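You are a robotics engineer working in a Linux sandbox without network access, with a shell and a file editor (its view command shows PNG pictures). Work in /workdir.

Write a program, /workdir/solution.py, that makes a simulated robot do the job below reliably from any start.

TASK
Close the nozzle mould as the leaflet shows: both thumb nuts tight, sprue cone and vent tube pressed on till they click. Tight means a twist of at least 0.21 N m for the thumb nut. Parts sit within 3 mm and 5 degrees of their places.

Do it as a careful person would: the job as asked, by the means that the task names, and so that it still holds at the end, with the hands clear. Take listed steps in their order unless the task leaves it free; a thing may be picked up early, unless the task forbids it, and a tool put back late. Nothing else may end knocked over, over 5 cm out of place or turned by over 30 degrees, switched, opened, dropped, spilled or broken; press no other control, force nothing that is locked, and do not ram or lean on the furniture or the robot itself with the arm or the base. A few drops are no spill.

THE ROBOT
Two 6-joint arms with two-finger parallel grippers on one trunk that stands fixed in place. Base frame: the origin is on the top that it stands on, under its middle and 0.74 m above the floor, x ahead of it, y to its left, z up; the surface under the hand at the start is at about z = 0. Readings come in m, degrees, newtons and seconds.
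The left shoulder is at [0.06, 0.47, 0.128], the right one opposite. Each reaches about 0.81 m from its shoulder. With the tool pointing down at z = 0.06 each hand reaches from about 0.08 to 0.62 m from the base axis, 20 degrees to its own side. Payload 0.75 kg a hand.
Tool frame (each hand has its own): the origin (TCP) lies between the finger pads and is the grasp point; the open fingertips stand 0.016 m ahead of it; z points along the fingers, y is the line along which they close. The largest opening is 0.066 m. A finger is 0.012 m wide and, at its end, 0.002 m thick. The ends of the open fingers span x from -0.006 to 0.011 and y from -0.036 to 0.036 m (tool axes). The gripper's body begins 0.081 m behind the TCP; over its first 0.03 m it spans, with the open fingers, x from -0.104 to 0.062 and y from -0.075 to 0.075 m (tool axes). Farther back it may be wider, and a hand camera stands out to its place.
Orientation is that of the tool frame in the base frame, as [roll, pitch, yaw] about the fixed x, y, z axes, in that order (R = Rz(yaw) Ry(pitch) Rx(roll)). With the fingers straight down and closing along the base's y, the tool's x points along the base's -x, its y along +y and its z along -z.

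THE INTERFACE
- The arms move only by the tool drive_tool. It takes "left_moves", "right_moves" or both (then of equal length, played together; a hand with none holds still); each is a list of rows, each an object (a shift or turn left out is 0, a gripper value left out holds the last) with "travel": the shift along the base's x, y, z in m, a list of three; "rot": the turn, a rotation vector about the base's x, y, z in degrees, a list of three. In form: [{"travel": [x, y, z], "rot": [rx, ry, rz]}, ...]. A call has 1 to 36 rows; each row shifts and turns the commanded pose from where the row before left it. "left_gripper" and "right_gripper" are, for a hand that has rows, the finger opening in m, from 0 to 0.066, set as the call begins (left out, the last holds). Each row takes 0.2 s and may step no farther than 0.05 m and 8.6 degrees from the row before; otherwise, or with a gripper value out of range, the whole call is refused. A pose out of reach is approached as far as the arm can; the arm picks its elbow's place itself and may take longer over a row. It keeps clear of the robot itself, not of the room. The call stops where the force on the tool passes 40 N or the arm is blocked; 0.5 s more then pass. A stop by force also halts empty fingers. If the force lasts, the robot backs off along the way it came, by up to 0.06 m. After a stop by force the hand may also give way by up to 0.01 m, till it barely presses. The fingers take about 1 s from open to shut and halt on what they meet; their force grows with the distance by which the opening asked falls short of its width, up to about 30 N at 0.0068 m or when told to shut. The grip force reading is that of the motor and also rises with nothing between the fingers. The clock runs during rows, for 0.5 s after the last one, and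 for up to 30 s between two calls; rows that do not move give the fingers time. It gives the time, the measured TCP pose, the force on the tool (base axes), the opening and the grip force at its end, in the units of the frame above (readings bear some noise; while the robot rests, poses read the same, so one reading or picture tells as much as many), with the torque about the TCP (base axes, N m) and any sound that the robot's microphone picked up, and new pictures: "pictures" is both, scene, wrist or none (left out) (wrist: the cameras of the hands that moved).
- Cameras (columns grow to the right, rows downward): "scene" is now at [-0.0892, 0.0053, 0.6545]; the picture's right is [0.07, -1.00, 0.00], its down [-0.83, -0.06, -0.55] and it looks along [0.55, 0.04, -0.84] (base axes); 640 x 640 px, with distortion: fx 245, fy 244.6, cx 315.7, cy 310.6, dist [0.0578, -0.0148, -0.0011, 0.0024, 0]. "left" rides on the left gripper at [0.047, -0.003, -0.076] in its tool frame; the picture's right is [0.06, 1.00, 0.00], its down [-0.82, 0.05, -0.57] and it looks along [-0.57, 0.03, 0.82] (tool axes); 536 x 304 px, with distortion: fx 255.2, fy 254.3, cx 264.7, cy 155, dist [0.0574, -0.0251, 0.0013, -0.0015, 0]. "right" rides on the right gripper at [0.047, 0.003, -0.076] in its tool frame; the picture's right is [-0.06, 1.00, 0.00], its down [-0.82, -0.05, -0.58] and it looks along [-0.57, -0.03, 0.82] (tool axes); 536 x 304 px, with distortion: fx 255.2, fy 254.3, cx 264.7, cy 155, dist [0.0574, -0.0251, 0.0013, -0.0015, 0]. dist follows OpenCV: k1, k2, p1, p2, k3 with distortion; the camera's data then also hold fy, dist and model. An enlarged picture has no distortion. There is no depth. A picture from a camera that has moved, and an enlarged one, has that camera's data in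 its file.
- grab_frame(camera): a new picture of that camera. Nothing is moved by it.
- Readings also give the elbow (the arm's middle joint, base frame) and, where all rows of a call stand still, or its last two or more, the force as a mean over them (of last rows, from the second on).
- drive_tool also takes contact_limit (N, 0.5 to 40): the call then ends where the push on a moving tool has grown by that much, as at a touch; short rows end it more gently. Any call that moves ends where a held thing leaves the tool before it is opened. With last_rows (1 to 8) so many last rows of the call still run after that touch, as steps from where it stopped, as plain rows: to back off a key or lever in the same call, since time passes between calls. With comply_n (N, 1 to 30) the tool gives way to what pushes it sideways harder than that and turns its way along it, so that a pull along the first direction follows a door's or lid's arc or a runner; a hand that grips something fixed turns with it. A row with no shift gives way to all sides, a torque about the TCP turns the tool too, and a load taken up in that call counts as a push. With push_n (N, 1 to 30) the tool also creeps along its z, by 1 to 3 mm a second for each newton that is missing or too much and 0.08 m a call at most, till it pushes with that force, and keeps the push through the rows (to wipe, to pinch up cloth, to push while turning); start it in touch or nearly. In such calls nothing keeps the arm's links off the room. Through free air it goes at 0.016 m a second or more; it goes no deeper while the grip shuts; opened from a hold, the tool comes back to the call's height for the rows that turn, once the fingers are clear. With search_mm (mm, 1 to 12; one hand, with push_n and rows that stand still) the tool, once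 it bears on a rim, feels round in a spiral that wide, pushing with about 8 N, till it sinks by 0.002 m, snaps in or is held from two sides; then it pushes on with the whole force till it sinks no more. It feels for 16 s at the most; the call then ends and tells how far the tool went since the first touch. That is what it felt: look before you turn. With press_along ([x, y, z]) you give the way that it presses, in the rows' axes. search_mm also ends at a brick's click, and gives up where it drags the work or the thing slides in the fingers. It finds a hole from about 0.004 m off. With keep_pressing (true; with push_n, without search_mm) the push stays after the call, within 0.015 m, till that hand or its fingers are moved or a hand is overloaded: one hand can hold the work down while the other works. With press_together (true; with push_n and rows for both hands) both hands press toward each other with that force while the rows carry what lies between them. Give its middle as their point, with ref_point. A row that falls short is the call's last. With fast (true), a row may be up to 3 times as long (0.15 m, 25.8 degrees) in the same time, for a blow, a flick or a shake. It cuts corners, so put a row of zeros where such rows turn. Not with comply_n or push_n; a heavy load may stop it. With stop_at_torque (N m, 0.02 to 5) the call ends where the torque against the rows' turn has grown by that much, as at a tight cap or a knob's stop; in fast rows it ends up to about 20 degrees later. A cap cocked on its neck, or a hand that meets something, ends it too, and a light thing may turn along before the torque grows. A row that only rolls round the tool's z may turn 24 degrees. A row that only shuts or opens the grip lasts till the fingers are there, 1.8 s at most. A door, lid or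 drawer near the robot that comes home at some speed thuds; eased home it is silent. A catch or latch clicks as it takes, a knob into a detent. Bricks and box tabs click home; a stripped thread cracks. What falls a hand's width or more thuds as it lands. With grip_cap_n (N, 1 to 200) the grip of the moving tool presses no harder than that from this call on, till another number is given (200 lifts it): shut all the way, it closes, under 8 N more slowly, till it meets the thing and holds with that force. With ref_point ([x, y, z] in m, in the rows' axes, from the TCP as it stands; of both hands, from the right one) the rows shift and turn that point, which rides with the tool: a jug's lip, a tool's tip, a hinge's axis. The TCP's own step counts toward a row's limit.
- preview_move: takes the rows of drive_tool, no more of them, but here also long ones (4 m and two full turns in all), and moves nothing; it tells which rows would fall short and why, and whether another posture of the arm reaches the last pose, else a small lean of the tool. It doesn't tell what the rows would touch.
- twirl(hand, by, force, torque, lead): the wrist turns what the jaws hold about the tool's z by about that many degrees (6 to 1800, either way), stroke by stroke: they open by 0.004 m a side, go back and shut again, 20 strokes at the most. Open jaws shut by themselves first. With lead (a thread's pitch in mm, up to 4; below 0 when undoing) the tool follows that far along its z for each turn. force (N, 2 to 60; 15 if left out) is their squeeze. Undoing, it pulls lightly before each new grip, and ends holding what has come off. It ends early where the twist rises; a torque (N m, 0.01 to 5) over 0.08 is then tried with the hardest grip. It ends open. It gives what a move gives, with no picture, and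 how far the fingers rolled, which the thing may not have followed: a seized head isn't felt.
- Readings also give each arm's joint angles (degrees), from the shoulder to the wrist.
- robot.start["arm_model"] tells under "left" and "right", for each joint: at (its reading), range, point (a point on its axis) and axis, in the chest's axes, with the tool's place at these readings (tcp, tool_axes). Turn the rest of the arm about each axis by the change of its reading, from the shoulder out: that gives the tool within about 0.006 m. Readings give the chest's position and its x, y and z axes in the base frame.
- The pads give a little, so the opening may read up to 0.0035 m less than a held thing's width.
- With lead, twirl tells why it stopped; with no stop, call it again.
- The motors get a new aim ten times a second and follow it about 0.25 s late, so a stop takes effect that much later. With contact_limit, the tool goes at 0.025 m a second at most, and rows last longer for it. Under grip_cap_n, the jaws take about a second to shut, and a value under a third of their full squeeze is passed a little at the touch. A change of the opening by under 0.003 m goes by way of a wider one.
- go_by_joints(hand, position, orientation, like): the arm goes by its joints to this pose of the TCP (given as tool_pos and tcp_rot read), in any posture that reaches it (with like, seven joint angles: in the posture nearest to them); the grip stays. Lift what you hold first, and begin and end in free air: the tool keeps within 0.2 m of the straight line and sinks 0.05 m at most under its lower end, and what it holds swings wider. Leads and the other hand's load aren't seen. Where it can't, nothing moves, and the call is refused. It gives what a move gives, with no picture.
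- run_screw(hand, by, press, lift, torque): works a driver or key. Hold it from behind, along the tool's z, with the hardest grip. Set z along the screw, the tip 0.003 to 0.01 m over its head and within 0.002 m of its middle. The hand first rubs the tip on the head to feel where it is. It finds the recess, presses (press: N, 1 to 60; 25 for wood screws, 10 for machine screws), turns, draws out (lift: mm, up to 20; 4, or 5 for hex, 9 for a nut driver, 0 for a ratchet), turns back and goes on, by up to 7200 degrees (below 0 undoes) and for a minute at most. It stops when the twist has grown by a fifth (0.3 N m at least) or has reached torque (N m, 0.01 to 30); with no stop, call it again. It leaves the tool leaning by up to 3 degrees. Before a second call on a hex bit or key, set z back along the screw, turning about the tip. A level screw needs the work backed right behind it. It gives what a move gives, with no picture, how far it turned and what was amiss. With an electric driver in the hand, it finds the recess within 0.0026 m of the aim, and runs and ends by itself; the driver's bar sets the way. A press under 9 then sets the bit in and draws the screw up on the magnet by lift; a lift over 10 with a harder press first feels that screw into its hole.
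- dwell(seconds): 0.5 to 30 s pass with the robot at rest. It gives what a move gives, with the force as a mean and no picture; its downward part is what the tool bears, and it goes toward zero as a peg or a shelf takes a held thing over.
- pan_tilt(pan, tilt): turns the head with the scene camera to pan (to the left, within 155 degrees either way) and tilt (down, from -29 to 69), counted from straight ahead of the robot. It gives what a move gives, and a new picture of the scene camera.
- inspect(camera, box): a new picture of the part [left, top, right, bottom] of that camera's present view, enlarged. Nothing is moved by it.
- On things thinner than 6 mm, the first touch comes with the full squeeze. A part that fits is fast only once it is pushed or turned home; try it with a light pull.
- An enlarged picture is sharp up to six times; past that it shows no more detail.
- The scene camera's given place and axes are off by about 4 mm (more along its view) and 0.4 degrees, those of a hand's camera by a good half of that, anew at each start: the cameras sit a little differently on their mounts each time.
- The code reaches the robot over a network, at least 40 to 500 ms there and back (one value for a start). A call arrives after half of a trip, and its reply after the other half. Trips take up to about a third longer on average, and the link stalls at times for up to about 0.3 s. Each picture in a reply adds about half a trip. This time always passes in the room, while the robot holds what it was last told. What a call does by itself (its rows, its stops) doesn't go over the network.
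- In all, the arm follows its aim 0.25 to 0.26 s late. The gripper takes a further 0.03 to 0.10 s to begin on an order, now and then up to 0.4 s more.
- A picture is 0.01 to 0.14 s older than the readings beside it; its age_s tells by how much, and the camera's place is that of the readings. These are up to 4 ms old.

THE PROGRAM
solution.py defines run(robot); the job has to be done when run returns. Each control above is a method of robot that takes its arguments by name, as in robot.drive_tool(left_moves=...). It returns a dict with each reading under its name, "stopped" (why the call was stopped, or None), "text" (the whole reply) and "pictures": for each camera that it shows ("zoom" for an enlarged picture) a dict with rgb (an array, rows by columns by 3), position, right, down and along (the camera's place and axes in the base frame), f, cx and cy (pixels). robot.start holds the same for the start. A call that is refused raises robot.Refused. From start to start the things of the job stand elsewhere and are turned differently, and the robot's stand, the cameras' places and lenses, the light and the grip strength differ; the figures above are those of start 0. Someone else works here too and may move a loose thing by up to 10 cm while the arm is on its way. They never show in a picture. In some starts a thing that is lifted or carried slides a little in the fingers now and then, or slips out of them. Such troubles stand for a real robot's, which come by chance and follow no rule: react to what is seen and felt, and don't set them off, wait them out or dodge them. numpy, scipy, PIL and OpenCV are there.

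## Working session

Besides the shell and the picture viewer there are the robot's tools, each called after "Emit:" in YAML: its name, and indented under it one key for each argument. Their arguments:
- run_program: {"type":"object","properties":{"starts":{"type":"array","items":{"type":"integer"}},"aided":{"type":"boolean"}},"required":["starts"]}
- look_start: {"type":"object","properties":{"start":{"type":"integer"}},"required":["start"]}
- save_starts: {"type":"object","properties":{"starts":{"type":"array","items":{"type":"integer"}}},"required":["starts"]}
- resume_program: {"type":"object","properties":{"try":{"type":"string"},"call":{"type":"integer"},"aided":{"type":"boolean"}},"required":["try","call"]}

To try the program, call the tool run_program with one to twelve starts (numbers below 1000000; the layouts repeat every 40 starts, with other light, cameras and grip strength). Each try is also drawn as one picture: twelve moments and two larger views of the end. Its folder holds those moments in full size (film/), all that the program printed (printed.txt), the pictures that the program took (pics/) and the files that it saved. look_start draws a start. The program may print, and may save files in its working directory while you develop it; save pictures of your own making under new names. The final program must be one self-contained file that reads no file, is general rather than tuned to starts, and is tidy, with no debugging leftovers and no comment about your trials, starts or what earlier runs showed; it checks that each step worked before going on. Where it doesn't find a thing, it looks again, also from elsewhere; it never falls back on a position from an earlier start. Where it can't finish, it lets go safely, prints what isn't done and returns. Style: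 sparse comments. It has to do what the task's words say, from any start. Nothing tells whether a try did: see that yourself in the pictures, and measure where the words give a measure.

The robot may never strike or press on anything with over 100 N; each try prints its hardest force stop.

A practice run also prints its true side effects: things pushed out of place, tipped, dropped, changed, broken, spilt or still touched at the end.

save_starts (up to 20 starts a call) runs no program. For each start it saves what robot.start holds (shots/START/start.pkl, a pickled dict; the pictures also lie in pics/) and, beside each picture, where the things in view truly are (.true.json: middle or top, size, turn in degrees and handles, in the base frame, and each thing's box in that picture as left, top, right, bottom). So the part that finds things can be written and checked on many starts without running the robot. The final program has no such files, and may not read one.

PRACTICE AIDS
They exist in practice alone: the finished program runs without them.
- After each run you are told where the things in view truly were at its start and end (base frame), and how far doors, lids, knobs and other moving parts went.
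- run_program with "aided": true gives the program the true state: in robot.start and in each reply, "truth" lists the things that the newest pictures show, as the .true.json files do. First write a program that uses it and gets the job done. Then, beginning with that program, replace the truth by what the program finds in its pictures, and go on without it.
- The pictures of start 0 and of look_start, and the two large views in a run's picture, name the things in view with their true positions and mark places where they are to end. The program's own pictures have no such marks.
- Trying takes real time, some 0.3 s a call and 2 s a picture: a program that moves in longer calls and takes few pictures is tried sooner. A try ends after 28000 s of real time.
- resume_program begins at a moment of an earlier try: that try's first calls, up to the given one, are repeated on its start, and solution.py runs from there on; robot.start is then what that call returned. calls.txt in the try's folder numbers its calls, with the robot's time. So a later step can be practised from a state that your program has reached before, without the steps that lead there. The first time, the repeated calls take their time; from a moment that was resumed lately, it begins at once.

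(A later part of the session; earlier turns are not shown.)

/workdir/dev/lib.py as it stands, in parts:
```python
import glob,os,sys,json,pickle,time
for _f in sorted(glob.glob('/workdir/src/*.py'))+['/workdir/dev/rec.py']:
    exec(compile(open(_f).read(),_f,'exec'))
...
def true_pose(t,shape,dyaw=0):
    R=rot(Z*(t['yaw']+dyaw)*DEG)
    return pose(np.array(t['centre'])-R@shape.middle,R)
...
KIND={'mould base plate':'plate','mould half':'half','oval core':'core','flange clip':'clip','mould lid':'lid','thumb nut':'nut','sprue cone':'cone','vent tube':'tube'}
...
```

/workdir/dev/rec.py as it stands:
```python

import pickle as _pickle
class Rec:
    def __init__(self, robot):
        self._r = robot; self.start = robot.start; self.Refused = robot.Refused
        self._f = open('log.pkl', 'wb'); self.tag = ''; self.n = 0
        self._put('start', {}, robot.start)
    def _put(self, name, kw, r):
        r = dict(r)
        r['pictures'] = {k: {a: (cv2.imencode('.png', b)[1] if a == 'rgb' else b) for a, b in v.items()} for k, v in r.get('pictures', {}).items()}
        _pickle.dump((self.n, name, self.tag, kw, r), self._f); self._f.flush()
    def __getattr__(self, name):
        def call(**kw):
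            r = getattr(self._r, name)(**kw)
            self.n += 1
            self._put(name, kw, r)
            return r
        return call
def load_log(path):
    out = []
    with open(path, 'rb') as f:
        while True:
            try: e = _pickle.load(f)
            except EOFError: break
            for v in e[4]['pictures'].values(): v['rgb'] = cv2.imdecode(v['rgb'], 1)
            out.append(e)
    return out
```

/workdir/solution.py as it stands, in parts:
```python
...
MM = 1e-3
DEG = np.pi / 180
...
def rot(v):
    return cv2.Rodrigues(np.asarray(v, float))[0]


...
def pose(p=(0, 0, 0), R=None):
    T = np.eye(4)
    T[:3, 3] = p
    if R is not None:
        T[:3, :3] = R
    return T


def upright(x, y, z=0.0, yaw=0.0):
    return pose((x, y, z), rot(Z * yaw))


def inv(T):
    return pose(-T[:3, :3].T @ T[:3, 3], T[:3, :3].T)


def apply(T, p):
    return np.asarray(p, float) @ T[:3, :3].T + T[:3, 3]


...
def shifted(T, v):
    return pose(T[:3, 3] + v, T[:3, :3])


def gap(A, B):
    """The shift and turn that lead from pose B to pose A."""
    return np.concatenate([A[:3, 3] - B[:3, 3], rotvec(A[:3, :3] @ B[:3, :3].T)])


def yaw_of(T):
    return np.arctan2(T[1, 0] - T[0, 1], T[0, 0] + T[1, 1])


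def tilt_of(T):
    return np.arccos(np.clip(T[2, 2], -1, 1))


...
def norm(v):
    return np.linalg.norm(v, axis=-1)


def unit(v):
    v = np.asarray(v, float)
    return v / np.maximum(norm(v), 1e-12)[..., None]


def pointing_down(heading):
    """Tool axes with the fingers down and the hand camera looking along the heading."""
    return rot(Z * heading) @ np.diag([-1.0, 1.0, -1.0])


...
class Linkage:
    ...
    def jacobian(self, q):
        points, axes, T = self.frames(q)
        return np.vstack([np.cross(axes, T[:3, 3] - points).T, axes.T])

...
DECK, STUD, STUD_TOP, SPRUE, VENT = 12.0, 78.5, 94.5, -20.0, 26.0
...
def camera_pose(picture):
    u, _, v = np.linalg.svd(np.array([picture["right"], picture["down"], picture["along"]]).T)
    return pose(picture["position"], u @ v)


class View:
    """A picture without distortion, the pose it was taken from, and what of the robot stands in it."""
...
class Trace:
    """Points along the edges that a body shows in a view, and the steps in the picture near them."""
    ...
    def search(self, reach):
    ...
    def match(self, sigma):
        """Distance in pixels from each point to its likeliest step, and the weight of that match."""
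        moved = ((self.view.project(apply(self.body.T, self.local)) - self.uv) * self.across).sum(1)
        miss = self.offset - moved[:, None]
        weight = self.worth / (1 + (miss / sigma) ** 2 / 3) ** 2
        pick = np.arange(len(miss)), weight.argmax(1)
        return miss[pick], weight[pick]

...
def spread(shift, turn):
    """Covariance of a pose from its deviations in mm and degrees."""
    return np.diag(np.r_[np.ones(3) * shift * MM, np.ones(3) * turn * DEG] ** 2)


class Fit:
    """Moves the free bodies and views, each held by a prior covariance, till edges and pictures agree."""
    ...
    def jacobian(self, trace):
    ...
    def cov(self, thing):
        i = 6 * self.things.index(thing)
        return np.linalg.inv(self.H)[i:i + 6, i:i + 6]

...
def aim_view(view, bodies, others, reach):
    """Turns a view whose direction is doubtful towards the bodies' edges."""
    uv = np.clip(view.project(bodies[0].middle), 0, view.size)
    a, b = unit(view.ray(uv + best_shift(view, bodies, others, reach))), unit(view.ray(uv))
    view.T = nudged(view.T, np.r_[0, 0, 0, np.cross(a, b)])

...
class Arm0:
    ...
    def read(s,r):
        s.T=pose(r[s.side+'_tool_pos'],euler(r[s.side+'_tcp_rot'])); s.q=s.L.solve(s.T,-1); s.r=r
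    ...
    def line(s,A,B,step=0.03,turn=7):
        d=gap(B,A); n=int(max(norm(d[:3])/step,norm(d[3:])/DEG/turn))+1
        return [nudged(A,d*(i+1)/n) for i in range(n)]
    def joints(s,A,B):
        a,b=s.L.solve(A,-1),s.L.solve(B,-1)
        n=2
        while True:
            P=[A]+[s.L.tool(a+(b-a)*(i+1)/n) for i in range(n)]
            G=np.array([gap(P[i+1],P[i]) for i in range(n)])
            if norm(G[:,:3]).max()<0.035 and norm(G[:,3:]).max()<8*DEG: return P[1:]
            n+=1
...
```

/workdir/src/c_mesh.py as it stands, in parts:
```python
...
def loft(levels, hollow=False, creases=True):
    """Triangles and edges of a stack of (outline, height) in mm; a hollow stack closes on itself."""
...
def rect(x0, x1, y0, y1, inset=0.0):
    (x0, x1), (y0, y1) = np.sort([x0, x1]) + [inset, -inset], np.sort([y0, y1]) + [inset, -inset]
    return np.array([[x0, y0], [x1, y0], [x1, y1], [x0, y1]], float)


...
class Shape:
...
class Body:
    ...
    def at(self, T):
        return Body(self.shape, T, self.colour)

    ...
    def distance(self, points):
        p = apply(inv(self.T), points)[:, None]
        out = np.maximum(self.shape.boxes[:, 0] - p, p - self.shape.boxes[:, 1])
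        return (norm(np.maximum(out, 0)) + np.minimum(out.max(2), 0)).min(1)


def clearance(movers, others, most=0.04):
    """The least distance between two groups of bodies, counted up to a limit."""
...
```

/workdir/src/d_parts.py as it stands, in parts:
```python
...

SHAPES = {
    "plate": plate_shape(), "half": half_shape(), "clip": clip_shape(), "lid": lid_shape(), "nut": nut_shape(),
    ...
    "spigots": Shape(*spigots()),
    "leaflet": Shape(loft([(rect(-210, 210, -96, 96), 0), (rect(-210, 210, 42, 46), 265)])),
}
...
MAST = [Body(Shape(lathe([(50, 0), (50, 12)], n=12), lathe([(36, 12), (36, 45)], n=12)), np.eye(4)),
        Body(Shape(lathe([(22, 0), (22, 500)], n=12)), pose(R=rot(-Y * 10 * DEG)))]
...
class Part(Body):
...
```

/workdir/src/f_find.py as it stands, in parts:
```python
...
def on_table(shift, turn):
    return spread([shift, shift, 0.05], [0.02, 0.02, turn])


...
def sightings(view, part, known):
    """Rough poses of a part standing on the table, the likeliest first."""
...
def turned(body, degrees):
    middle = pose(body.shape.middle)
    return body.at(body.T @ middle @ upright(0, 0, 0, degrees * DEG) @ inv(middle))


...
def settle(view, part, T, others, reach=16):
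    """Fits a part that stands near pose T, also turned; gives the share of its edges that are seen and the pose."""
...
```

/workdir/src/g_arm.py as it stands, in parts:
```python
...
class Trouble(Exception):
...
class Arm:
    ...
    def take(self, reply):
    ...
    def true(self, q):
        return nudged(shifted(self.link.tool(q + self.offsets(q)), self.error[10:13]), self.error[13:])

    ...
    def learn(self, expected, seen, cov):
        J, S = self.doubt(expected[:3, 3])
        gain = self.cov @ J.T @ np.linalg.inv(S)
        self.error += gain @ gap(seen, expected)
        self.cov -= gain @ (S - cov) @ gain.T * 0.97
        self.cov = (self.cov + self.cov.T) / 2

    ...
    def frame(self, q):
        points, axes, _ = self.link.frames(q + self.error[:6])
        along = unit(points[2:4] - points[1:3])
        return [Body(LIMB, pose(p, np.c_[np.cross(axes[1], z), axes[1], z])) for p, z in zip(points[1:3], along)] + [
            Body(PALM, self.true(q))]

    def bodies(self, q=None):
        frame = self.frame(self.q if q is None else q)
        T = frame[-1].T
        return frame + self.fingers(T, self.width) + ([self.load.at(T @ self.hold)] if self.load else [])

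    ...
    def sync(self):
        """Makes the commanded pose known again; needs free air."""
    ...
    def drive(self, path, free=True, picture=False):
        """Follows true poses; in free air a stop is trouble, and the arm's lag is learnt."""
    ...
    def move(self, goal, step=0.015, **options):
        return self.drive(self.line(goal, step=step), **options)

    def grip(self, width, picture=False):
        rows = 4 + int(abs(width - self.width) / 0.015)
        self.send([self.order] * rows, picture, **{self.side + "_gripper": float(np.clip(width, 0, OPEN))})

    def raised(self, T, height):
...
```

```bash
cd /workdir && cat > src/h_bench.py <<'E'


# ---------------------------------------------------------------- what is where

class Lost(Trouble):
    pass


class Bench:
    def __init__(self, robot):
        self.robot = robot
        self.left, self.right = self.arms = Arm(robot, "left"), Arm(robot, "right")
        self.things = [Part(kind) for kind in "leaflet plate lid half half core clip clip tube nut nut cone".split()]
        self.leaflet, self.plate, self.lid = self.things[:3]
        self.scene = robot.start["pictures"]["scene"]

    def standing(self, but=None):
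        return [p for p in self.things if p.T is not None and p not in (but, self.left.load, self.right.load)]

    def obstacles(self, arm, but=None):
        other = self.right if arm is self.left else self.left
        return self.standing(but) + MAST + other.bodies() + [other.foot]

    def travel(self, arm, goal, picture=False):
        for other in self.arms:
            if other is not arm:
                self.park(other)
        arm.travel(goal, self.obstacles(arm), picture)

    def park(self, arm):
        if arm.aim is not arm.home:
            arm.travel(arm.home, self.obstacles(arm))

    def scene_view(self, picture):
        hands = [b for arm in self.arms for b in arm.frame(arm.q) + arm.fingers(arm.T, arm.width) + [arm.foot]]
        return View(picture, screens=MAST + hands)

    def close_up(self, body):
        camera = self.scene
        v = apply(inv(camera_pose(camera)), body.middle)
        lens = np.array([[camera["f"], 0, camera["cx"]], [0, camera["fy"], camera["cy"]], [0, 0, 1]])
        uv = cv2.projectPoints(v[None], np.zeros(3), np.zeros(3), lens, np.array(camera["dist"], float))[0].ravel()
        size = np.array(camera["rgb"].shape[1::-1])
        half = np.clip(camera["f"] * (body.shape.radius + 0.03) / v[2], size.min() / 12, size.min() / 2)
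        uv = np.clip(uv, half, size - half)
        reply = self.robot.inspect(camera="scene", box=np.r_[uv - half, uv + half].tolist())
        return self.scene_view(reply["pictures"]["zoom"])

    def survey(self):
        """Finds the things whose place is not known."""
        for arm in self.arms:
            self.park(arm)
        for pan, tilt in ((6, 56), (35, 52), (-30, 52), (0, 68)):
            self.scene = self.robot.pan_tilt(pan=pan, tilt=tilt)["pictures"]["scene"]
            view = self.scene_view(self.scene)
            for part in self.things:
                for T in sightings(view, part, self.standing())[:3] if part.T is None else ():
                    near = view if part is self.leaflet else self.close_up(part.at(T))
                    share, T = settle(near, part, T, self.standing())
                    note('found', part.kind, share, T[:2, 3], yaw_of(T) / DEG)
                    if share > 0.62:
                        part.T = T
                        break
            missing = [p.kind for p in self.things if p.T is None and p is not self.leaflet]
            if not missing:
                return
        raise Trouble("not found: " + ", ".join(missing))

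    def look(self, arm, part=None):
        """Corrects the hand's pose, its load and the things near it from its picture."""
        view = arm.view()
        if arm.load:
            self.check_load(arm, view)
        expected, others = view.T, self.standing()
        doubt = arm.doubt(expected[:3, 3])[1]
        blur = view.f * (np.sqrt(np.diag(doubt)[:3].max()) / 0.2 + np.sqrt(np.diag(doubt)[3:].max()))
        marks = [p for p in others if p is not self.leaflet and norm(p.middle - expected[:3, 3]) < 0.45
                 and (blur > 10 or len(Trace(view, p, others).uv) > 10)]
        before = {p: p.T for p in marks}
        if blur > 6 and marks:
            aim_view(view, marks, others, min(2.5 * blur, 60), (0,) if blur < 15 else range(-9, 10, 3))
        aimed = view.T
        while marks:
            free = {p: on_table(0.3, 0.3) if p.seat else on_table(2.5, 2) for p in marks if p is not self.plate}
            fit = Fit([(view, p) for p in marks], {view: doubt, **free}, others, reach=16 if blur > 3 or part else 8)
            support = {p: fit.support(p) for p in marks}
            good = [p for p in marks if support[p][0] >= 6 and support[p][1] > 0.45]
            if good == marks:
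                arm.learn(expected, view.T, fit.cov(view) + spread(0.15, 0.06))
                break
            view.T, marks = aimed, good
            for p, T in before.items():
                p.T = T
        for p in marks:
            p.T = upright(*p.T[:2, 3], before[p][2, 3], yaw_of(p.T))
        shot(view, list(before), others, 'look', f'blur {blur:.1f}', gap(view.T, expected) / U, {p.kind: fit.support(p) for p in marks}, [p.kind for p in before if p not in marks])
        return part in marks if part else bool(marks)

    def check_load(self, arm, view):
        part, tool = arm.load, arm.T
        if arm.width < GRASPS[part.kind].width - 0.006:
            raise Lost(f"the {part.kind} slipped out")
        tries = []
        for pitch, loose in ((0, 1), (0, 3), (10, 3), (-10, 3), (22, 3), (-22, 3)):
            held = part.at(tool @ pose(PINCH, rot(Y * pitch * DEG)) @ pose(-PINCH) @ arm.hold)
            lever = np.kron(np.eye(2), tool[:3, :3])
            lever[:3, 3:] = np.cross(tool[:3, :3].T, held.T[:3, 3] - apply(tool, PINCH)).T
            doubt = lever @ spread([0.7, 0.3, 0.7], [0.7, 1.5, 0.7]) @ lever.T * loose ** 2
            count, share = Fit([(view, held)], {held: doubt}, self.standing(), reach=11 * loose).support()
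            tries.append((share * min(count / 15, 1), held))
            if tries[-1][0] > 0.8:
                break
        share, held = max(tries, key=lambda s: s[0])
        shot(view, [held], self.standing(), 'hold', len(tries), share, gap(inv(tool) @ held.T, arm.hold) / U)
        if share < 0.45:
            raise Lost(f"the {part.kind} is not seen in the fingers")
        arm.hold = inv(tool) @ held.T
        view.riders.append(held.at(inv(view.T) @ held.T))

    def look_from_head(self, arm):
        """Corrects the hand's pose from how the head sees its load over the mould."""
        held = arm.load.at(arm.T @ arm.hold)
        view, expected = self.close_up(self.plate), held.T
        mould = [self.plate] + [p for p in self.standing() if p.seat]
        others = self.standing() + [held]
        Fit([(view, p) for p in mould], {view: spread(3, 0.3)}, others)
        fit = Fit([(view, p) for p in mould + [held]], {view: spread(3, 0.3), held: arm.doubt(expected[:3, 3])[1]}, others)
        count, share = fit.support(held)
        shot(view, mould + [held], others, 'head', (count, share), fit.support(self.plate), gap(held.T, expected) / U)
        if count > 30 and share > 0.55 and fit.support(self.plate)[1] > 0.5:
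            arm.learn(expected, held.T, fit.cov(held) + spread(0.2, 0.1))

    def tune(self, arm):
        """Looks at the mould from several sides to learn the arm's errors."""
        out = self.plate.T[:3, 3] - arm.link.shoulder * [1, 1, 0]
        bearing = np.arctan2(out[1], out[0])
        lean = np.clip(np.arctan2(norm(out) - 0.42, 0.33), 0, 40 * DEG)
        seen = 0
        for turn in (0, 75, -75, 30, -30):
            R = rot(np.cross(unit(out), Z) * lean) @ pointing_down(bearing + turn * DEG)
            self.travel(arm, arm.raised(pose(self.plate.T[:3, 3] - R[:, 2] * 0.22 + R[:, 0] * 0.03, R), 0.19), True)
            seen += self.look(arm)
            if seen == 3:
                arm.tuned = True
                return
        raise Trouble(f"the {arm.side} hand's camera does not show the mould")
E
cat > src/i_handle.py <<'E'


# ---------------------------------------------------------------- picking and setting down

PINCH = np.array([3.2, 0, 16.7]) * MM  # the middle between the fingertips, in tool axes
CARRY = 0.075


class Grasp:
    """Where the fingertips hold a part, in mm, and the headings of the hand camera in the part's axes."""

    def __init__(self, pinch, width, headings):
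        self.pinch, self.width, self.headings = np.array(pinch) * MM, width * MM, headings
        self.opening = min(self.width + 0.018, OPEN)

    def poses(self, lean=0):
        headings = {h % 360 for h in self.headings + [h + 180 for h in self.headings]} if lean else self.headings
        return [pose(self.pinch, pointing_down(h * DEG) @ rot(Y * lean * DEG)) @ pose(-PINCH) for h in headings]


GRASPS = {"core": Grasp((0, 0, 32), 22.3, [0]), "half": Grasp((0, 46, 36), 13.4, [-90]),
          "clip": Grasp((1, 0, 30), 31.3, [0]), "lid": Grasp((0, 0, 2.5), 49.9, [0, 180]),
          "nut": Grasp((-3.2, 0, 5), 28.5, [0]), "cone": Grasp((0, 0, 27), 42.1, [0]),
          "tube": Grasp((0, 0, 22), 15.6, [0])}


def alike(part, T):
    """The poses in which a part looks the same."""
    step = max(part.period, 15 * DEG)
    return [T @ upright(0, 0, 0, k * step) for k in range(round(2 * np.pi / step))]


class Handler(Bench):
    def ease(self, arm, T):
        """How far a tool pose is from the arm's limits: 1 is comfortable, below 0 out of reach."""
        angles = [arm.joints(U, 8 * DEG) for U in (T, shifted(T, Z * 0.03))]
        if any(q is None for q in angles):
            return -1.0
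        low, high = arm.link.limits.T
        return min(np.min(angles - low), np.min(high - angles), angles[1][2] / 2, 25 * DEG) / (25 * DEG)

    def room(self, arm, T, part):
        hand = arm.frame(arm.joints(T))[1:]
        fingers = arm.fingers(T, GRASPS[part.kind].opening)
        others = self.standing(part)
        return min(clearance(fingers, others, 0.02), clearance(hand, others, 0.03) - 0.008,
                   clearance(hand + fingers, MAST + [a.foot for a in self.arms], 0.05) - 0.025)

    def best_grasp(self, arm, part, grasps, T=None, least=0.003):
        options = []
        for U in alike(part, part.T if T is None else T):
            for grasp in grasps:
                ease = self.ease(arm, U @ grasp)
                room = self.room(arm, U @ grasp, part) if ease > 0 else -1
                if room > least:
                    options.append((ease + room / 0.01 - 0.1 * abs(arm.joints(U @ grasp)[5]), U, grasp))
        return max(options, key=lambda o: o[0])[1:] if options else None

    def free_spots(self, part):
        spots = np.mgrid[0.07:0.5:0.015, -0.1:0.55:0.015, 0.01:0.02].reshape(3, -1).T
        others = self.standing(part) + MAST + [self.left.foot]
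        room = np.min([b.distance(spots) for b in others], 0) - norm((part.shape.high - part.shape.middle)[:2])
        far = norm((spots - self.left.link.shoulder)[:, :2])
        worth = np.minimum(room, 0.045) - 0.2 * np.maximum(abs(far - 0.38) - 0.08, 0)
        return [spots[k] * [1, 1, 0] for k in np.argsort(-worth) if room[k] > 0.015 and 0.24 < far[k] < 0.55]

    def plan_relay(self, part, grasps):
        """An arm, a grasp and a free spot from which the left hand can take the part as it needs it."""
        spots = self.free_spots(part)
        for least in (0.008, 0.002):
            for lean in (0.1, 12, -12, 24, -24, 36, -36):
                for arm in self.arms:
                    near = [s for s in spots if norm((s - arm.link.shoulder)[:2]) < 0.56 + 0.2 * np.sin(abs(lean) * DEG)]
                    choice = self.best_grasp(arm, part, GRASPS[part.kind].poses(lean), least=least)
                    for spot in near[:90:3] if choice else ():
                        for yaw in np.arange(24) * 105 * DEG:
                            T = upright(*spot, yaw) @ pose(-part.shape.middle * [1, 1, 0])
                            if (self.ease(arm, T @ choice[1]) > 0.55 and self.room(arm, T @ choice[1], part) > least
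                                    and self.best_grasp(self.left, part, grasps, T, least + 0.004)):
                                return arm, *choice, T
        raise Trouble(f"no way to take the {part.kind}")

    def fetch(self, part, grasps):
        for _ in range(4):
            choice = self.best_grasp(self.left, part, grasps)
            if choice:
                part.T, grasp = choice
                return self.pick(self.left, part, grasp)
            arm, part.T, grasp, spot = self.plan_relay(part, grasps)
            note('relay', arm.side, part.kind, spot[:2, 3], 180 - tilt_of(grasp) / DEG)
            self.pick(arm, part, grasp)
            self.set_down(arm, spot)
        raise Trouble(f"the {part.kind} did not come within the left hand's reach")

    def pick(self, arm, part, grasp):
        how = GRASPS[part.kind]
        if not arm.tuned:
            self.tune(arm)
        arm.grip(how.opening)
        self.travel(arm, arm.raised(part.T @ grasp, CARRY + 0.03), picture=True)
        over = part.shape.high[2] - how.pinch[2] + 0.008
        for height in (over, 0, 0, 0, None):
            if not self.look(arm, part):
                raise Lost(f"the {part.kind} is not where it was")
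            miss = apply(part.T, how.pinch) - apply(arm.T, PINCH)
            note('pick', part.kind, miss / MM)
            if height is None or (norm(miss[:2]) < 1.3 * MM and abs(miss[2]) < 1.8 * MM):
                break
            arm.move(arm.raised(shifted(part.T @ grasp, Z * height), 0), picture=True)
        hold, ideal = inv(arm.T) @ part.T, inv(grasp)
        arm.grip(0)
        note('gripped', arm.width / MM, how.width / MM, arm.reply[arm.side + '_finger_force'])
        if not -0.005 < arm.width - how.width < 0.003:
            raise Lost(f"the fingers did not get the {part.kind}")
        R = rot(Y * gap(hold, ideal)[4]) @ ideal[:3, :3]
        arm.load, arm.hold = part, pose(apply(hold, how.pinch) * [1, 0, 1], R) @ pose(-how.pinch)
        up = arm.raised(shifted(arm.aim, Z * 0.02), 0)
        arm.drive(arm.line(up, step=0.01) + arm.line(arm.raised(shifted(arm.aim, Z * CARRY), 0), up), picture=True)
        self.look(arm)

    def carry(self, arm, T):
        goal = arm.raised(T @ inv(arm.hold), 0)
        if goal is None:
            raise Trouble(f"the {arm.load.kind} cannot be carried to its place")
        self.travel(arm, goal, picture=True)
        self.look(arm)

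    def set_down(self, arm, T):
        self.carry(arm, shifted(T, Z * CARRY))
        arm.move(shifted(T, Z * 0.012) @ inv(arm.hold), picture=True)
        self.look(arm)
        arm.move(shifted(T, -Z * 0.002) @ inv(arm.hold), step=0.004, free=False)
        self.let_go(arm, 0.0)

    def let_go(self, arm, level):
        part, T = arm.load, arm.T @ arm.hold
        part.T, arm.load = upright(*T[:2, 3], level, yaw_of(T)), None
        arm.grip(GRASPS[part.kind].width + 0.012)
        self.withdraw(arm)
        if not self.look(arm, part):
            raise Lost(f"the {part.kind} does not stand where it was put")

    def withdraw(self, arm):
        start = arm.aim = arm.T
        up = arm.raised(shifted(start, Z * 0.03), 0)
        top = arm.raised(up, max(start[2, 3] + 0.07, CARRY + 0.03))
        arm.drive(arm.line(up, step=0.008) + arm.line(top, up, 0.02), picture=True)
        if arm.adrift:
            arm.sync()
E
cat > src/j_job.py <<'E'


# ---------------------------------------------------------------- the job

class Seat:
    """A part's place on a base part, in mm; the fit begins at the height entry, the free air at the height top."""

    def __init__(self, name, kind, base, place, yaws, entry, top=None, aside=(0, 0, 0)):
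        self.name, self.kind, self.base, self.place, self.yaws = name, kind, base, np.array(place) * MM, yaws
        self.entry, self.top, self.aside = entry * MM, (top or entry) * MM, np.array(aside) * MM
        self.yaw, self.part = yaws[0], None

    @property
    def T(self):
        return self.base.T @ upright(*self.place, self.yaw * DEG)

    def miss(self, T):
        return gap(inv(self.T) @ T, np.eye(4))


class Job(Handler):
    def __init__(self, robot):
        super().__init__(robot)
        plate, lid = self.plate, self.lid
        self.seats = [
            Seat("core", "core", plate, (0, 0, DECK), (0, 180), 15.2),
            Seat("far half", "half", plate, (0, 0, DECK), (0,), 8.2, 56, (0, 2, 0)),
            Seat("near half", "half", plate, (0, -0.4, DECK), (180,), 8.2, 56, (0, 4, 0)),
            Seat("right clip", "clip", plate, (60.3, 0, DECK), (0,), 54, 83, (1, 0, 0)),
            Seat("left clip", "clip", plate, (-60.3, 0, DECK), (180,), 54, 83, (1, 0, 0)),
            Seat("lid", "lid", plate, (0, 0, DECK + 56), (0,), STUD_TOP - DECK - 56),
            Seat("right nut", "nut", plate, (STUD, 0, DECK + 66), (0, 45, -45, 90), STUD_TOP - DECK - 66),
            Seat("left nut", "nut", plate, (-STUD, 0, DECK + 66), (0, 45, -45, 90), STUD_TOP - DECK - 66),
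            Seat("sprue cone", "cone", lid, (SPRUE, 0, 10), (90, -90, 45, 0), 10),
            Seat("vent tube", "tube", lid, (VENT, 0, 10), (135, -135, 180, 90), 10)]

    def do(self):
        for arm in self.arms:
            arm.sync()
        self.survey()
        if self.plate.T[1, 0] > 0:
            self.plate.T = turned(self.plate, 180).T
        self.tune(self.left)
        for seat in self.seats:
            self.fill(seat)

    def fill(self, seat):
        for tries_left in range(3, -1, -1):
            loose = [p for p in self.things if p.kind == seat.kind and not p.seat]
            part = min(loose, key=lambda p: norm(p.T[:3, 3] - self.left.link.shoulder))
            try:
                note('=====', seat.name, self.left.reply['t'])
                self.fetch(part, self.fitting_grasps(seat, part))
                self.fit(seat, part)
                return
            except Trouble as trouble:
                print(f"{seat.name}: {trouble}")
                if not tries_left or STRICT:
                    raise
                self.recover(part)

    def recover(self, part):
        for arm in self.arms:
            if arm.aim is not arm.home:
                arm.load = None
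                arm.grip(GRASPS[part.kind].opening)
                self.withdraw(arm)
        part.T = part.seat = None
        self.survey()

    def fitting_grasps(self, seat, part):
        for seat.yaw in seat.yaws:
            grasps = [g for g in GRASPS[part.kind].poses() if self.ease(self.left, seat.T @ g) > 0]
            if grasps:
                return grasps
        raise Trouble(f"the place of the {seat.name} is out of reach")

    def gauge(self, seat):
        """How far the load is from its seat, as the cameras show it."""
        arm = self.left
        self.look(arm)
        if seat.kind == "lid":
            self.look_from_head(arm)
        miss = seat.miss(arm.T @ arm.hold)
        note('gauge', miss / U, 'aim', seat.miss(arm.aim @ arm.hold)[:3] / MM, 'F', arm.reply.get('left_mean force'), sound(arm.reply))
        return miss

    def bring(self, seat, offset, step=0.012, stir=0.0, free=True):
        arm = self.left
        path = arm.line(seat.T @ pose(offset) @ inv(arm.hold), step=step)
        path[:-1] = [shifted(T, rot(Z * k) @ X * stir) for k, T in enumerate(path[:-1])]
        arm.drive(path, free, picture=True)
        return self.gauge(seat)

    def enter(self, seat):
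        arm = self.left
        lever = arm.load.shape.high[0] * (seat.kind not in ("nut", "cone", "tube"))
        self.carry(arm, seat.T @ pose(seat.aside + Z * max(seat.top + 0.015, 0.115 - seat.T[2, 3])))
        if seat.top > seat.entry:
            self.bring(seat, seat.aside + Z * (seat.top + 0.006))
        self.bring(seat, seat.aside + Z * (seat.entry + 0.012))
        aside = seat.aside * (seat.kind == "clip")
        for attempt in range(6):
            for _ in range(4):
                miss = self.bring(seat, aside + Z * (seat.entry + 0.004), step=0.005)
                if norm(miss[:2] - aside[:2]) + abs(miss[5]) * lever < 0.9 * MM:
                    break
            depth = 0.014 if seat.kind == "clip" else 0.008
            miss = self.bring(seat, aside + Z * (seat.entry - depth), 0.002 / (1 + attempt), attempt * 0.6 * MM, False)
            if miss[2] < seat.entry - depth + 0.0045:
                return
        raise Trouble(f"the {seat.name} does not go on")

    def push_home(self, seat):
        for extra in (0.004, 0.009, 0.015, 0.021):
            miss = self.bring(seat, -Z * extra, 0.004 if extra < 0.005 else 0.001, (extra > 0.005) * MM, False)
            if miss[2] < 1.2 * MM:
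                return
        raise Trouble(f"the {seat.name} does not go home")

    def screw(self, seat):
        arm = self.left
        for _ in range(5):
            arm.take(self.robot.twirl(hand="left", by=1080, force=20, torque=0.35, lead=2.0))
            note('twirl', arm.reply['t'], seat.miss(arm.T @ arm.hold) / U, arm.width, sound(arm.reply))
            arm.grip(0.036, True)
            shot(arm.view(), [], [], 'twirl')
            if 'rose' in arm.reply['text'] or 'tight' in arm.reply['text'] or 'twist' in arm.reply['text']:
                break
        arm.order, arm.adrift = arm.link.tool(arm.q + SAG * arm.link.jacobian(arm.q)[2]), True

    def fit(self, seat, part):
        self.enter(seat)
        if seat.kind == "nut":
            self.screw(seat)
        else:
            self.push_home(seat)
        part.seat = seat
        self.let_go(self.left, seat.T[2, 3])
        seat.part = part
        note('SEATED', seat.name, seat.miss(part.T) / U)


def run(robot):
    job = Job(robot)
    try:
        job.do()
    except Trouble as trouble:
        print(f"Stopped: {trouble}. Not done: " + ", ".join(s.name for s in job.seats if not s.part))
        return
    job.park(job.left)
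E
cat > dev/hook.py <<'E'

import os as _os
U = np.array([MM] * 3 + [DEG] * 3)
STRICT = False
_rec = None
def _fmt(x):
    if isinstance(x, dict): return '{' + ' '.join(f'{k}:{_fmt(v)}' for k, v in x.items()) + '}'
    if isinstance(x, (list, tuple, np.ndarray)): return '[' + ' '.join(_fmt(v) for v in x) + ']'
    if isinstance(x, (float, np.floating)): return f'{x:.2f}' if abs(x) < 1 else f'{x:.1f}'
    return str(x)
def note(*a):
    if _rec: open('notes.txt', 'a').write(f'{_rec.n} ' + ' '.join(_fmt(x) for x in a) + '\n')
def sound(r):
    return [l for l in r['text'].split('\n') if l and not l.startswith(('t:', 'left_', 'right_', 'chest', 'head', 'left joints', 'right joints'))]
def shot(view, bodies, others, name, *a):
    note('  ' + name, *a)
    if not _rec: return
    _os.makedirs('dbg', exist_ok=True)
    k = 1.5 if view.size[0] < 600 else 1.0
    im = cv2.resize((255 * (view.rgb.clip(0, 255) / 255) ** 0.7).astype(np.uint8), None, fx=k, fy=k, interpolation=cv2.INTER_CUBIC)
    for b in bodies:
        t = Trace(view, b, list(others) + list(bodies), spacing=5)
        if len(t.uv) < 1: continue
        t.search(3); m, w = t.match(1.0)
        for u, mm, ww in zip(t.uv, m, w):
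            cv2.circle(im, tuple((((u + 0.5) * k - 0.5) * 16).round().astype(int).tolist()), 14, (0, 255, 0) if abs(mm) < 1 and ww > 0.03 else (255, 0, 255), -1, cv2.LINE_AA, 4)
    cv2.imwrite(f'dbg/{_rec.n:03d}_{name}.jpg', im[:, :, ::-1])
_run = run
def run(robot):
    global _rec
    _rec = Rec(robot)
    _run(_rec)
E
cat > build.sh <<'E'
cd /workdir; cat src/*.py dev/rec.py dev/hook.py > solution.py; for x in "$@"; do echo "$x" >> solution.py; done; python3 -m py_compile solution.py
E
sed -i "s#+\['/workdir/dev/rec.py'\]#+['/workdir/dev/rec.py','/workdir/dev/hook.py']#" dev/lib.py
sed -i 's/for U in (T, shifted/for V in (T, shifted/; s/arm.joints(U, 8/arm.joints(V, 8/; s/for U in alike/for V in alike/; s/U @ grasp/V @ grasp/g; s/), U, grasp))/), V, grasp))/' src/i_handle.py
cat > dev/t_plan.py <<'E'
exec(open('/workdir/dev/lib.py').read())
np.set_printoptions(precision=2)
K=dict(KIND,leaflet='leaflet')
class R: pass
for s in map(int,sys.argv[1:]) if sys.argv[1:] else range(40):
    r=R(); r.start=pickle.load(open(f'/workdir/shots/{s}/start.pkl','rb')); th={}
    for c in ('scene','left','right'):
        for t in json.load(open(f'/workdir/shots/{s}/pics/000_{c}.true.json'))['things']: th[tuple(t['centre'])]=t
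    J=Job(r); t0=time.time(); out=[]
    for t in th.values():
        for p in J.things:
            if p.kind==K.get(t['name']) and p.T is None: p.T=true_pose(t,p.shape); p.T[2,3]=0; break
    for seat in J.seats:
        loose=[p for p in J.things if p.kind==seat.kind and not p.seat and p.T is not None]
        if not loose or seat.base.T is None: out.append(seat.kind+'?'); continue
        p=min(loose,key=lambda p:norm(p.T[:3,3]-J.left.link.shoulder))
        try:
            g=J.fitting_grasps(seat,p)
            if seat.yaw!=seat.yaws[0]: out.append(f'{seat.name} yaw{seat.yaw}')
            if not J.best_grasp(J.left,p,g):
                arm,T,gr,spot=J.plan_relay(p,g); out.append(f'{p.kind}:{arm.side[0]}{180-tilt_of(gr)/DEG:.0f}')
        except Trouble as e: out.append(f'!!{seat.name} {e} {p.T[:2,3]}')
        p.T=seat.T; p.seat=seat
    print(s,round(time.time()-t0),' '.join(out))
E
sh build.sh && python3 dev/t_plan.py
```

```text
0 1 half:l24 clip:r12 clip:r0 !!right nut the place of the right nut is out of reach [0.22 0.17] nut:r0 cone:r0 tube:r0
1 1 core:r0 clip:r0 !!right nut the place of the right nut is out of reach [ 0.07 -0.09] nut:r0 cone:r0 tube:r24
2 1 clip:l0 clip:r0 lid:l24 nut:l12 tube:l24
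3 1 core:r0 half:l24 clip:l0 !!lid no way to take the lid [0.49 0.29] !!right nut the place of the right nut is out of reach [ 0.44 -0.03] nut:r0 cone:r0 tube:r0
4 1 clip:l0 clip:r0 nut:r0 nut:r0 cone:l12 tube:r0
5 1 half:l36 !!right clip no way to take the clip [0.5  0.14] clip:r0 nut:r0 cone:r0 tube:r0
6 1 core:r0 clip:l12 clip:r0 nut:l12 nut:r0 tube:r0
7 1 nut:l24 nut:r0 cone:r0 tube:r24
8 1 core:r12 half:l0 clip:r0 clip:r24 !!right nut the place of the right nut is out of reach [0.49 0.03] nut:r0 cone:r0 tube:r0
9 0 half:l0 clip:r0 clip:r0 nut:l24 nut:r0 cone:r0
10 0 core:l12 half:l0 clip:r0 nut:r0 nut:r0 tube:l12
11 1 core:r0 nut:r0 nut:r0 cone:r0 tube:r0
12 1 core:r0 half:l24 clip:r0 clip:r0 lid:l36 nut:l12 nut:r0 cone:r12
13 1 clip:r0 !!right nut no way to take the nut [0.45 0.1 ] nut:r0 cone:r12 tube:r0
14 0 clip:r0 nut:r0 cone:r0
15 0 half:l0 clip:r12 clip:r0 !!right nut the place of the right nut is out of reach [ 0.17 -0.1 ] nut:r0 tube:r0
16 0 core:r0 clip:r24 clip:r0 nut:r0
17 1 core:r0 half:l0 !!right clip no way to take the clip [0.51 0.12] clip:r0 !!lid no way to take the lid [0.48 0.35] nut:r12 nut:r0 tube:l12
18 1 core:r0 half:l0 clip:l36 clip:r0 nut:r0 nut:r0 cone:r0
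19 1 half:l24 clip:r0 clip:r0 !!right nut the place of the right nut is out of reach [ 0.16 -0.07] nut:l24 cone:r0 tube:r0
20 1 clip:r0 nut:r0 nut:r0 cone:r0 tube:r0
21 0 core:r0 clip:r12 nut:r0
22 1 half:l24 clip:r0 clip:r0 !!lid no way to take the lid [0.47 0.22] !!right nut the place of the right nut is out of reach [ 0.45 -0.02] nut:r0 tube:r0
23 0 core:r0 half:l36 clip:r0 nut:r0 tube:r0
24 1 clip:r0 clip:r0 nut:l36 nut:r0 tube:r0
25 0 core? half? half? clip? clip? lid? nut? nut? cone:r0 tube:r0
26 1 half:r24 clip:r0 clip:r0 !!right nut the place of the right nut is out of reach [ 0.46 -0.1 ] nut:r0 cone:r0 tube:r0
27 1 core:r0 clip:l12 clip:r0 !!right nut the place of the right nut is out of reach [ 0.43 -0.1 ] nut:r0 cone:r0 tube:r0
28 1 core:r0 clip:l12 clip:r0 lid:l24 nut:r0 nut:r24
29 1 core:r0 clip:l0 clip:r0 nut:l24 nut:r0 cone:r0 tube:r0
30 1 core:r0 half:l12 half:l0 clip:r36 cone:r0 tube:r0
31 1 core:r0 !!far half no way to take the half [0.16 0.31] clip:r0 clip:r0 !!lid no way to take the lid [0.4  0.25] nut:r0 cone:r0
32 1 !!core no way to take the core [0.49 0.05] clip:r0 lid:l24 nut:r0 cone:r0 tube:r0
33 1 half:l36 clip:r0 clip:r0 nut:r0 nut:r0 tube:l12
34 1 core:l24 clip:r0 !!lid no way to take the lid [0.51 0.33] nut:l24 nut:r0 cone:r12
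35 1 clip:r24 clip:r0 lid:l36 !!right nut the place of the right nut is out of reach [0.43 0.17] nut:r0 cone:r0 tube:r0
36 0 core:l24 clip:r0 nut:r0 nut:l12
37 1 half:l0 half:l0 clip:r0 clip:r0 lid:l12 nut:r0 nut:r0
38 1 clip:r0 clip:r0 nut:r0 cone:r12
39 1 core:r0 half:l0 clip:r0 clip:r0 cone:r12
```

```bash
cd /workdir && python3 - <<'E'
s=open('src/d_parts.py').read()
s=s.replace('''Shape(loft([(rect(-210, 210, -96, 96), 0), (rect(-210, 210, 42, 46), 265)])),''','leaflet_shape(),')
s=s.replace('''SHAPES = {''','''def leaflet_shape():
    shape = Shape(loft([(rect(-210, 210, -96, 96), 0), (rect(-210, 210, 42, 46), 265)]))
    shape.boxes = np.array([[[-210, -100 + 0.52 * z, z], [210, 96, z + 19]] for z in range(0, 265, 19)]) * MM
    return shape


SHAPES = {''')
open('src/d_parts.py','w').write(s)

s=open('src/i_handle.py').read()
a=s.index('    def free_spots'); b=s.index('    def pick(')
s=s[:a]+'''    def free_spots(self, part, arm):
        spots = np.mgrid[0.07:0.5:0.015, -0.45:0.55:0.015, 0.01:0.02].reshape(3, -1).T
        others = self.standing(part) + MAST + [arm.foot]
        room = np.min([b.distance(spots) for b in others], 0) - norm((part.shape.high - part.shape.middle)[:2])
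        far = norm((spots - arm.link.shoulder)[:, :2])
        worth = (np.minimum(room, 0.045) - 0.2 * np.maximum(abs(far - 0.38) - 0.08, 0)
                 - 0.02 * norm(spots - part.middle))
        return [spots[k] * [1, 1, 0] for k in np.argsort(-worth) if room[k] > 0.015 and 0.24 < far[k] < 0.55]

    def plan_relay(self, part, taker, grasps):
        """An arm, a grasp and a free spot from which the taker can grasp the part as it needs it."""
        spots = self.free_spots(part, taker)
        for least in (0.008, 0.002):
            for lean in (0.1, 12, -12, 24, -24, 36, -36):
                for arm in self.arms:
                    near = [s for s in spots if norm((s - arm.link.shoulder)[:2]) < 0.55 + 0.2 * np.sin(abs(lean) * DEG)]
                    choice = self.best_grasp(arm, part, GRASPS[part.kind].poses(lean), least=least)
                    for spot in near[:90:3] if choice else ():
                        for turn in sorted(range(-165, 181, 15), key=abs):
                            T = upright(*spot, yaw_of(choice[0]) + turn * DEG) @ pose(-part.shape.middle * [1, 1, 0])
                            if (self.ease(arm, T @ choice[1]) > 0.55 and self.room(arm, T @ choice[1], part) > least
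                                    and self.best_grasp(taker, part, grasps, T, least + 0.004, 0.7)):
                                return arm, *choice, T
        raise Trouble(f"no way to take the {part.kind}")

    def fetch(self, part, takers):
        """Brings the part into one of the takers' hands, by one of its grasps."""
        for _ in range(4):
            for arm, grasps in takers:
                choice = self.best_grasp(arm, part, grasps)
                if choice:
                    part.T, grasp = choice
                    self.pick(arm, part, grasp)
                    return arm
            arm, part.T, grasp, spot = self.plan_relay(part, *takers[0])
            note('relay', arm.side, part.kind, spot[:2, 3], 180 - tilt_of(grasp) / DEG)
            self.pick(arm, part, grasp)
            self.set_down(arm, spot)
        raise Trouble(f"the {part.kind} did not come within reach")

'''+s[b:]
s=s.replace('T=None, least=0.003):','T=None, least=0.003, easy=0.0):').replace('if ease > 0 else -1','if ease > easy else -1')
open('src/i_handle.py','w').write(s)

s=open('src/j_job.py').read()
s=s.replace('''            part = min(loose, key=lambda p: norm(p.T[:3, 3] - self.left.link.shoulder))
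            try:
                note('=====', seat.name, self.left.reply['t'])
                self.fetch(part, self.fitting_grasps(seat, part))
                self.fit(seat, part)
''','''            part = min(loose, key=lambda p: p.T[1, 3])
            try:
                note('=====', seat.name, self.left.reply['t'])
                arm = self.fetch(part, self.takers(seat))
                self.fit(arm, seat)
''')
a=s.index('    def fitting_grasps'); b=s.index('    def gauge')
s=s[:a]+'''    def takers(self, seat):
        """The arms that work well at a seat, each with its grasps."""
        ease = {arm: [(max(self.ease(arm, seat.turned(yaw) @ grasp) for yaw in seat.yaws), grasp)
                      for grasp in GRASPS[seat.kind].poses()] for arm in self.arms}
        for least in (0.8, 0.55, 0):
            takers = [(arm, [grasp for e, grasp in ease[arm] if e > least]) for arm in self.arms]
            takers = [(arm, grasps) for arm, grasps in takers if grasps]
            if takers:
                return takers
        raise Trouble(f"the place of the {seat.name} is out of reach")

'''+s[b:]
s=s.replace('''    @property
    def T(self):
        return self.base.T @ upright(*self.place, self.yaw * DEG)
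''','''    def turned(self, yaw):
        return self.base.T @ upright(*self.place, yaw * DEG)

    @property
    def T(self):
        return self.turned(self.yaw)
''')
s=s.replace('        arm = self.left\n','')
for f in ('gauge','bring','enter','push_home','screw'):
    s=s.replace(f'def {f}(self, seat',f'def {f}(self, arm, seat').replace(f'self.{f}(seat',f'self.{f}(arm, seat')
s=s.replace('''    def fit(self, seat, part):
''','''    def fit(self, arm, seat):
        part = arm.load
        seat.yaw = max(seat.yaws, key=lambda yaw: round(min(self.ease(arm, seat.turned(yaw) @ inv(arm.hold)), 0.5), 1))
''').replace('self.let_go(self.left,','self.let_go(arm,').replace('hand="left"','hand=arm.side')
s=s.replace('(0, 45, -45, 90)','(90, 45, 135, 0)').replace('''    job.park(job.left)
''','''    for arm in job.arms:
        job.park(arm)
''')
open('src/j_job.py','w').write(s)
s=open('dev/t_plan.py').read()
a=s.index('        p=min(loose'); b=s.index('        except Trouble')
s=s[:a]+'''        p=min(loose,key=lambda p:p.T[1,3])
        try:
            tk=J.takers(seat); d=[a for a,g in tk if J.best_grasp(a,p,g)]
            if not d:
                arm,T,gr,spot=J.plan_relay(p,*tk[0]); out.append(f'{p.kind}:{arm.side[0]}{180-tilt_of(gr)/DEG:.0f}{tk[0][0].side[0]}')
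            elif d[0] is J.right: out.append(p.kind+':R')
'''+s[b:]
open('dev/t_plan.py','w').write(s)
E
sh build.sh && python3 dev/t_plan.py | grep -E '!!|36|:R'
```

```text
0 1 clip:R clip:r12l nut:R cone:r0l tube:r0l
1 1 core:r0l clip:R nut:R cone:r0l tube:r0l
3 1 core:r0l half:l12l clip:l0r clip:l0l nut:R nut:r0l cone:r0l tube:r0l
5 1 half:l36l clip:r0l nut:r0l cone:r0l tube:r0l
8 1 core:r12l half:l0l clip:R clip:r0l nut:R nut:l12l cone:r0l tube:r0l
15 0 half:l0l clip:R clip:r12l nut:R tube:r0l
19 1 half:l24l clip:R clip:r0l nut:R nut:l12l cone:r0l tube:r0l
22 1 half:l36l clip:R clip:r0l nut:R nut:r12l tube:r0l
23 1 core:r0l half:l36l clip:r0l nut:r0l tube:r0l
26 1 half:l12l clip:R clip:r0l nut:R nut:r0l cone:r0l tube:r0l
27 1 core:r0l clip:R nut:R nut:r0l cone:r0l tube:r0l
31 1 core:r0l !!near half no way to take the half [0.16 0.31] clip:r0l clip:r0l nut:r0l cone:r0l
33 1 half:l36l clip:r0l clip:r0l nut:r0l nut:r0l tube:l12l
35 1 clip:R clip:r0l nut:R cone:r0l tube:r0l
36 0 clip:r0l nut:r0l nut:l12l
```

Emit:
run_program:
  starts: [14,21]
  aided: true

```text
start 14: the program ran to its end; ended at 270 s after 98 calls; force stops 0; side effects: none; picture: runs/010_start14/film.png
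truly, at the start (base frame, m): oval core middle [0.217, 0.009, 0.025], turned 151.0 degrees; mould half middle [0.303, 0.379, 0.028], turned 72.0 degrees; flange clip middle [0.371, -0.084, 0.022], turned 168.0 degrees; mould half middle [0.104, 0.176, 0.028], turned 89.0 degrees; flange clip middle [0.399, 0.007, 0.022], turned 84.0 degrees; mould lid middle [0.414, 0.417, 0.01], turned 99.0 degrees; thumb nut middle [0.278, -0.061, 0.008], turned 73.0 degrees; thumb nut middle [0.537, -0.202, 0.008], turned 133.0 degrees; sprue cone middle [0.316, -0.121, 0.019], turned -179.0 degrees; vent tube middle [0.229, 0.063, 0.02], turned -23.0 degrees; mould base plate middle [0.33, 0.15, 0.048], turned -90.0 degrees; leaflet middle [0.638, 0.174, 0.133], turned -96.0 degrees
truly, at the end (base frame, m): oval core middle [0.331, 0.149, 0.039], turned 90.0 degrees; mould half middle [0.303, 0.379, 0.028], turned 72.0 degrees; flange clip middle [0.371, -0.084, 0.022], turned 168.0 degrees; mould half middle [0.354, 0.15, 0.042], turned -88.0 degrees; flange clip middle [0.399, 0.007, 0.022], turned 84.0 degrees; mould lid middle [0.414, 0.417, 0.01], turned 99.0 degrees; thumb nut middle [0.278, -0.061, 0.008], turned 73.0 degrees; thumb nut middle [0.537, -0.202, 0.008], turned 133.0 degrees; sprue cone middle [0.316, -0.121, 0.019], turned -179.0 degrees; vent tube middle [0.229, 0.063, 0.02], turned -23.0 degrees; mould base plate middle [0.33, 0.15, 0.048], turned -90.0 degrees; leaflet middle [0.638, 0.174, 0.133], turned -96.0 degrees; spoke cross middle [0.39, -0.895, 0.006], turned -45.0 degrees
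far half: the half does not stand where it was put
far half: the half is not where it was
far half: the half is not where it was
far half: the half is not where it was
Stopped: the half is not where it was. Not done: far half, near half, right clip, left clip, lid, right nut, left nut, sprue cone, vent tube

start 21: the program ran to its end; ended at 304 s after 119 calls; force stops 0; side effects: none; picture: runs/010_start21/film.png
truly, at the start (base frame, m): oval core middle [0.403, -0.111, 0.025], turned 137.0 degrees; mould half middle [0.433, 0.518, 0.028], turned -16.0 degrees; flange clip middle [0.345, -0.022, 0.022], turned -81.0 degrees; mould half middle [0.319, 0.355, 0.028], turned 71.0 degrees; flange clip middle [0.472, -0.046, 0.022], turned 86.0 degrees; mould lid middle [0.469, 0.162, 0.01], turned 86.0 degrees; thumb nut middle [0.175, -0.235, 0.008], turned -166.0 degrees; thumb nut middle [0.26, -0.066, 0.008], turned -32.0 degrees; sprue cone middle [0.195, -0.03, 0.019], turned 103.0 degrees; vent tube middle [0.29, 0.004, 0.02], turned 14.0 degrees; mould base plate middle [0.33, 0.15, 0.048], turned -90.0 degrees; leaflet middle [0.654, 0.159, 0.133], turned -87.0 degrees
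truly, at the end (base frame, m): oval core middle [0.331, 0.149, 0.039], turned 90.0 degrees; mould half middle [0.433, 0.518, 0.028], turned -16.0 degrees; flange clip middle [0.345, -0.022, 0.022], turned -81.0 degrees; mould half middle [0.354, 0.15, 0.042], turned -90.0 degrees; flange clip middle [0.472, -0.046, 0.022], turned 86.0 degrees; mould lid middle [0.469, 0.162, 0.01], turned 86.0 degrees; thumb nut middle [0.175, -0.235, 0.008], turned -166.0 degrees; thumb nut middle [0.26, -0.066, 0.008], turned -32.0 degrees; sprue cone middle [0.195, -0.03, 0.019], turned 103.0 degrees; vent tube middle [0.29, 0.004, 0.02], turned 14.0 degrees; mould base plate middle [0.33, 0.15, 0.048], turned -90.0 degrees; leaflet middle [0.654, 0.159, 0.133], turned -87.0 degrees; spoke cross middle [0.39, -0.895, 0.006], turned -45.0 degrees
far half: the far half does not go home
far half: the half is not where it was
far half: the half is not where it was
far half: the half is not where it was
Stopped: the half is not where it was. Not done: far half, near half, right clip, left clip, lid, right nut, left nut, sprue cone, vent tube
```

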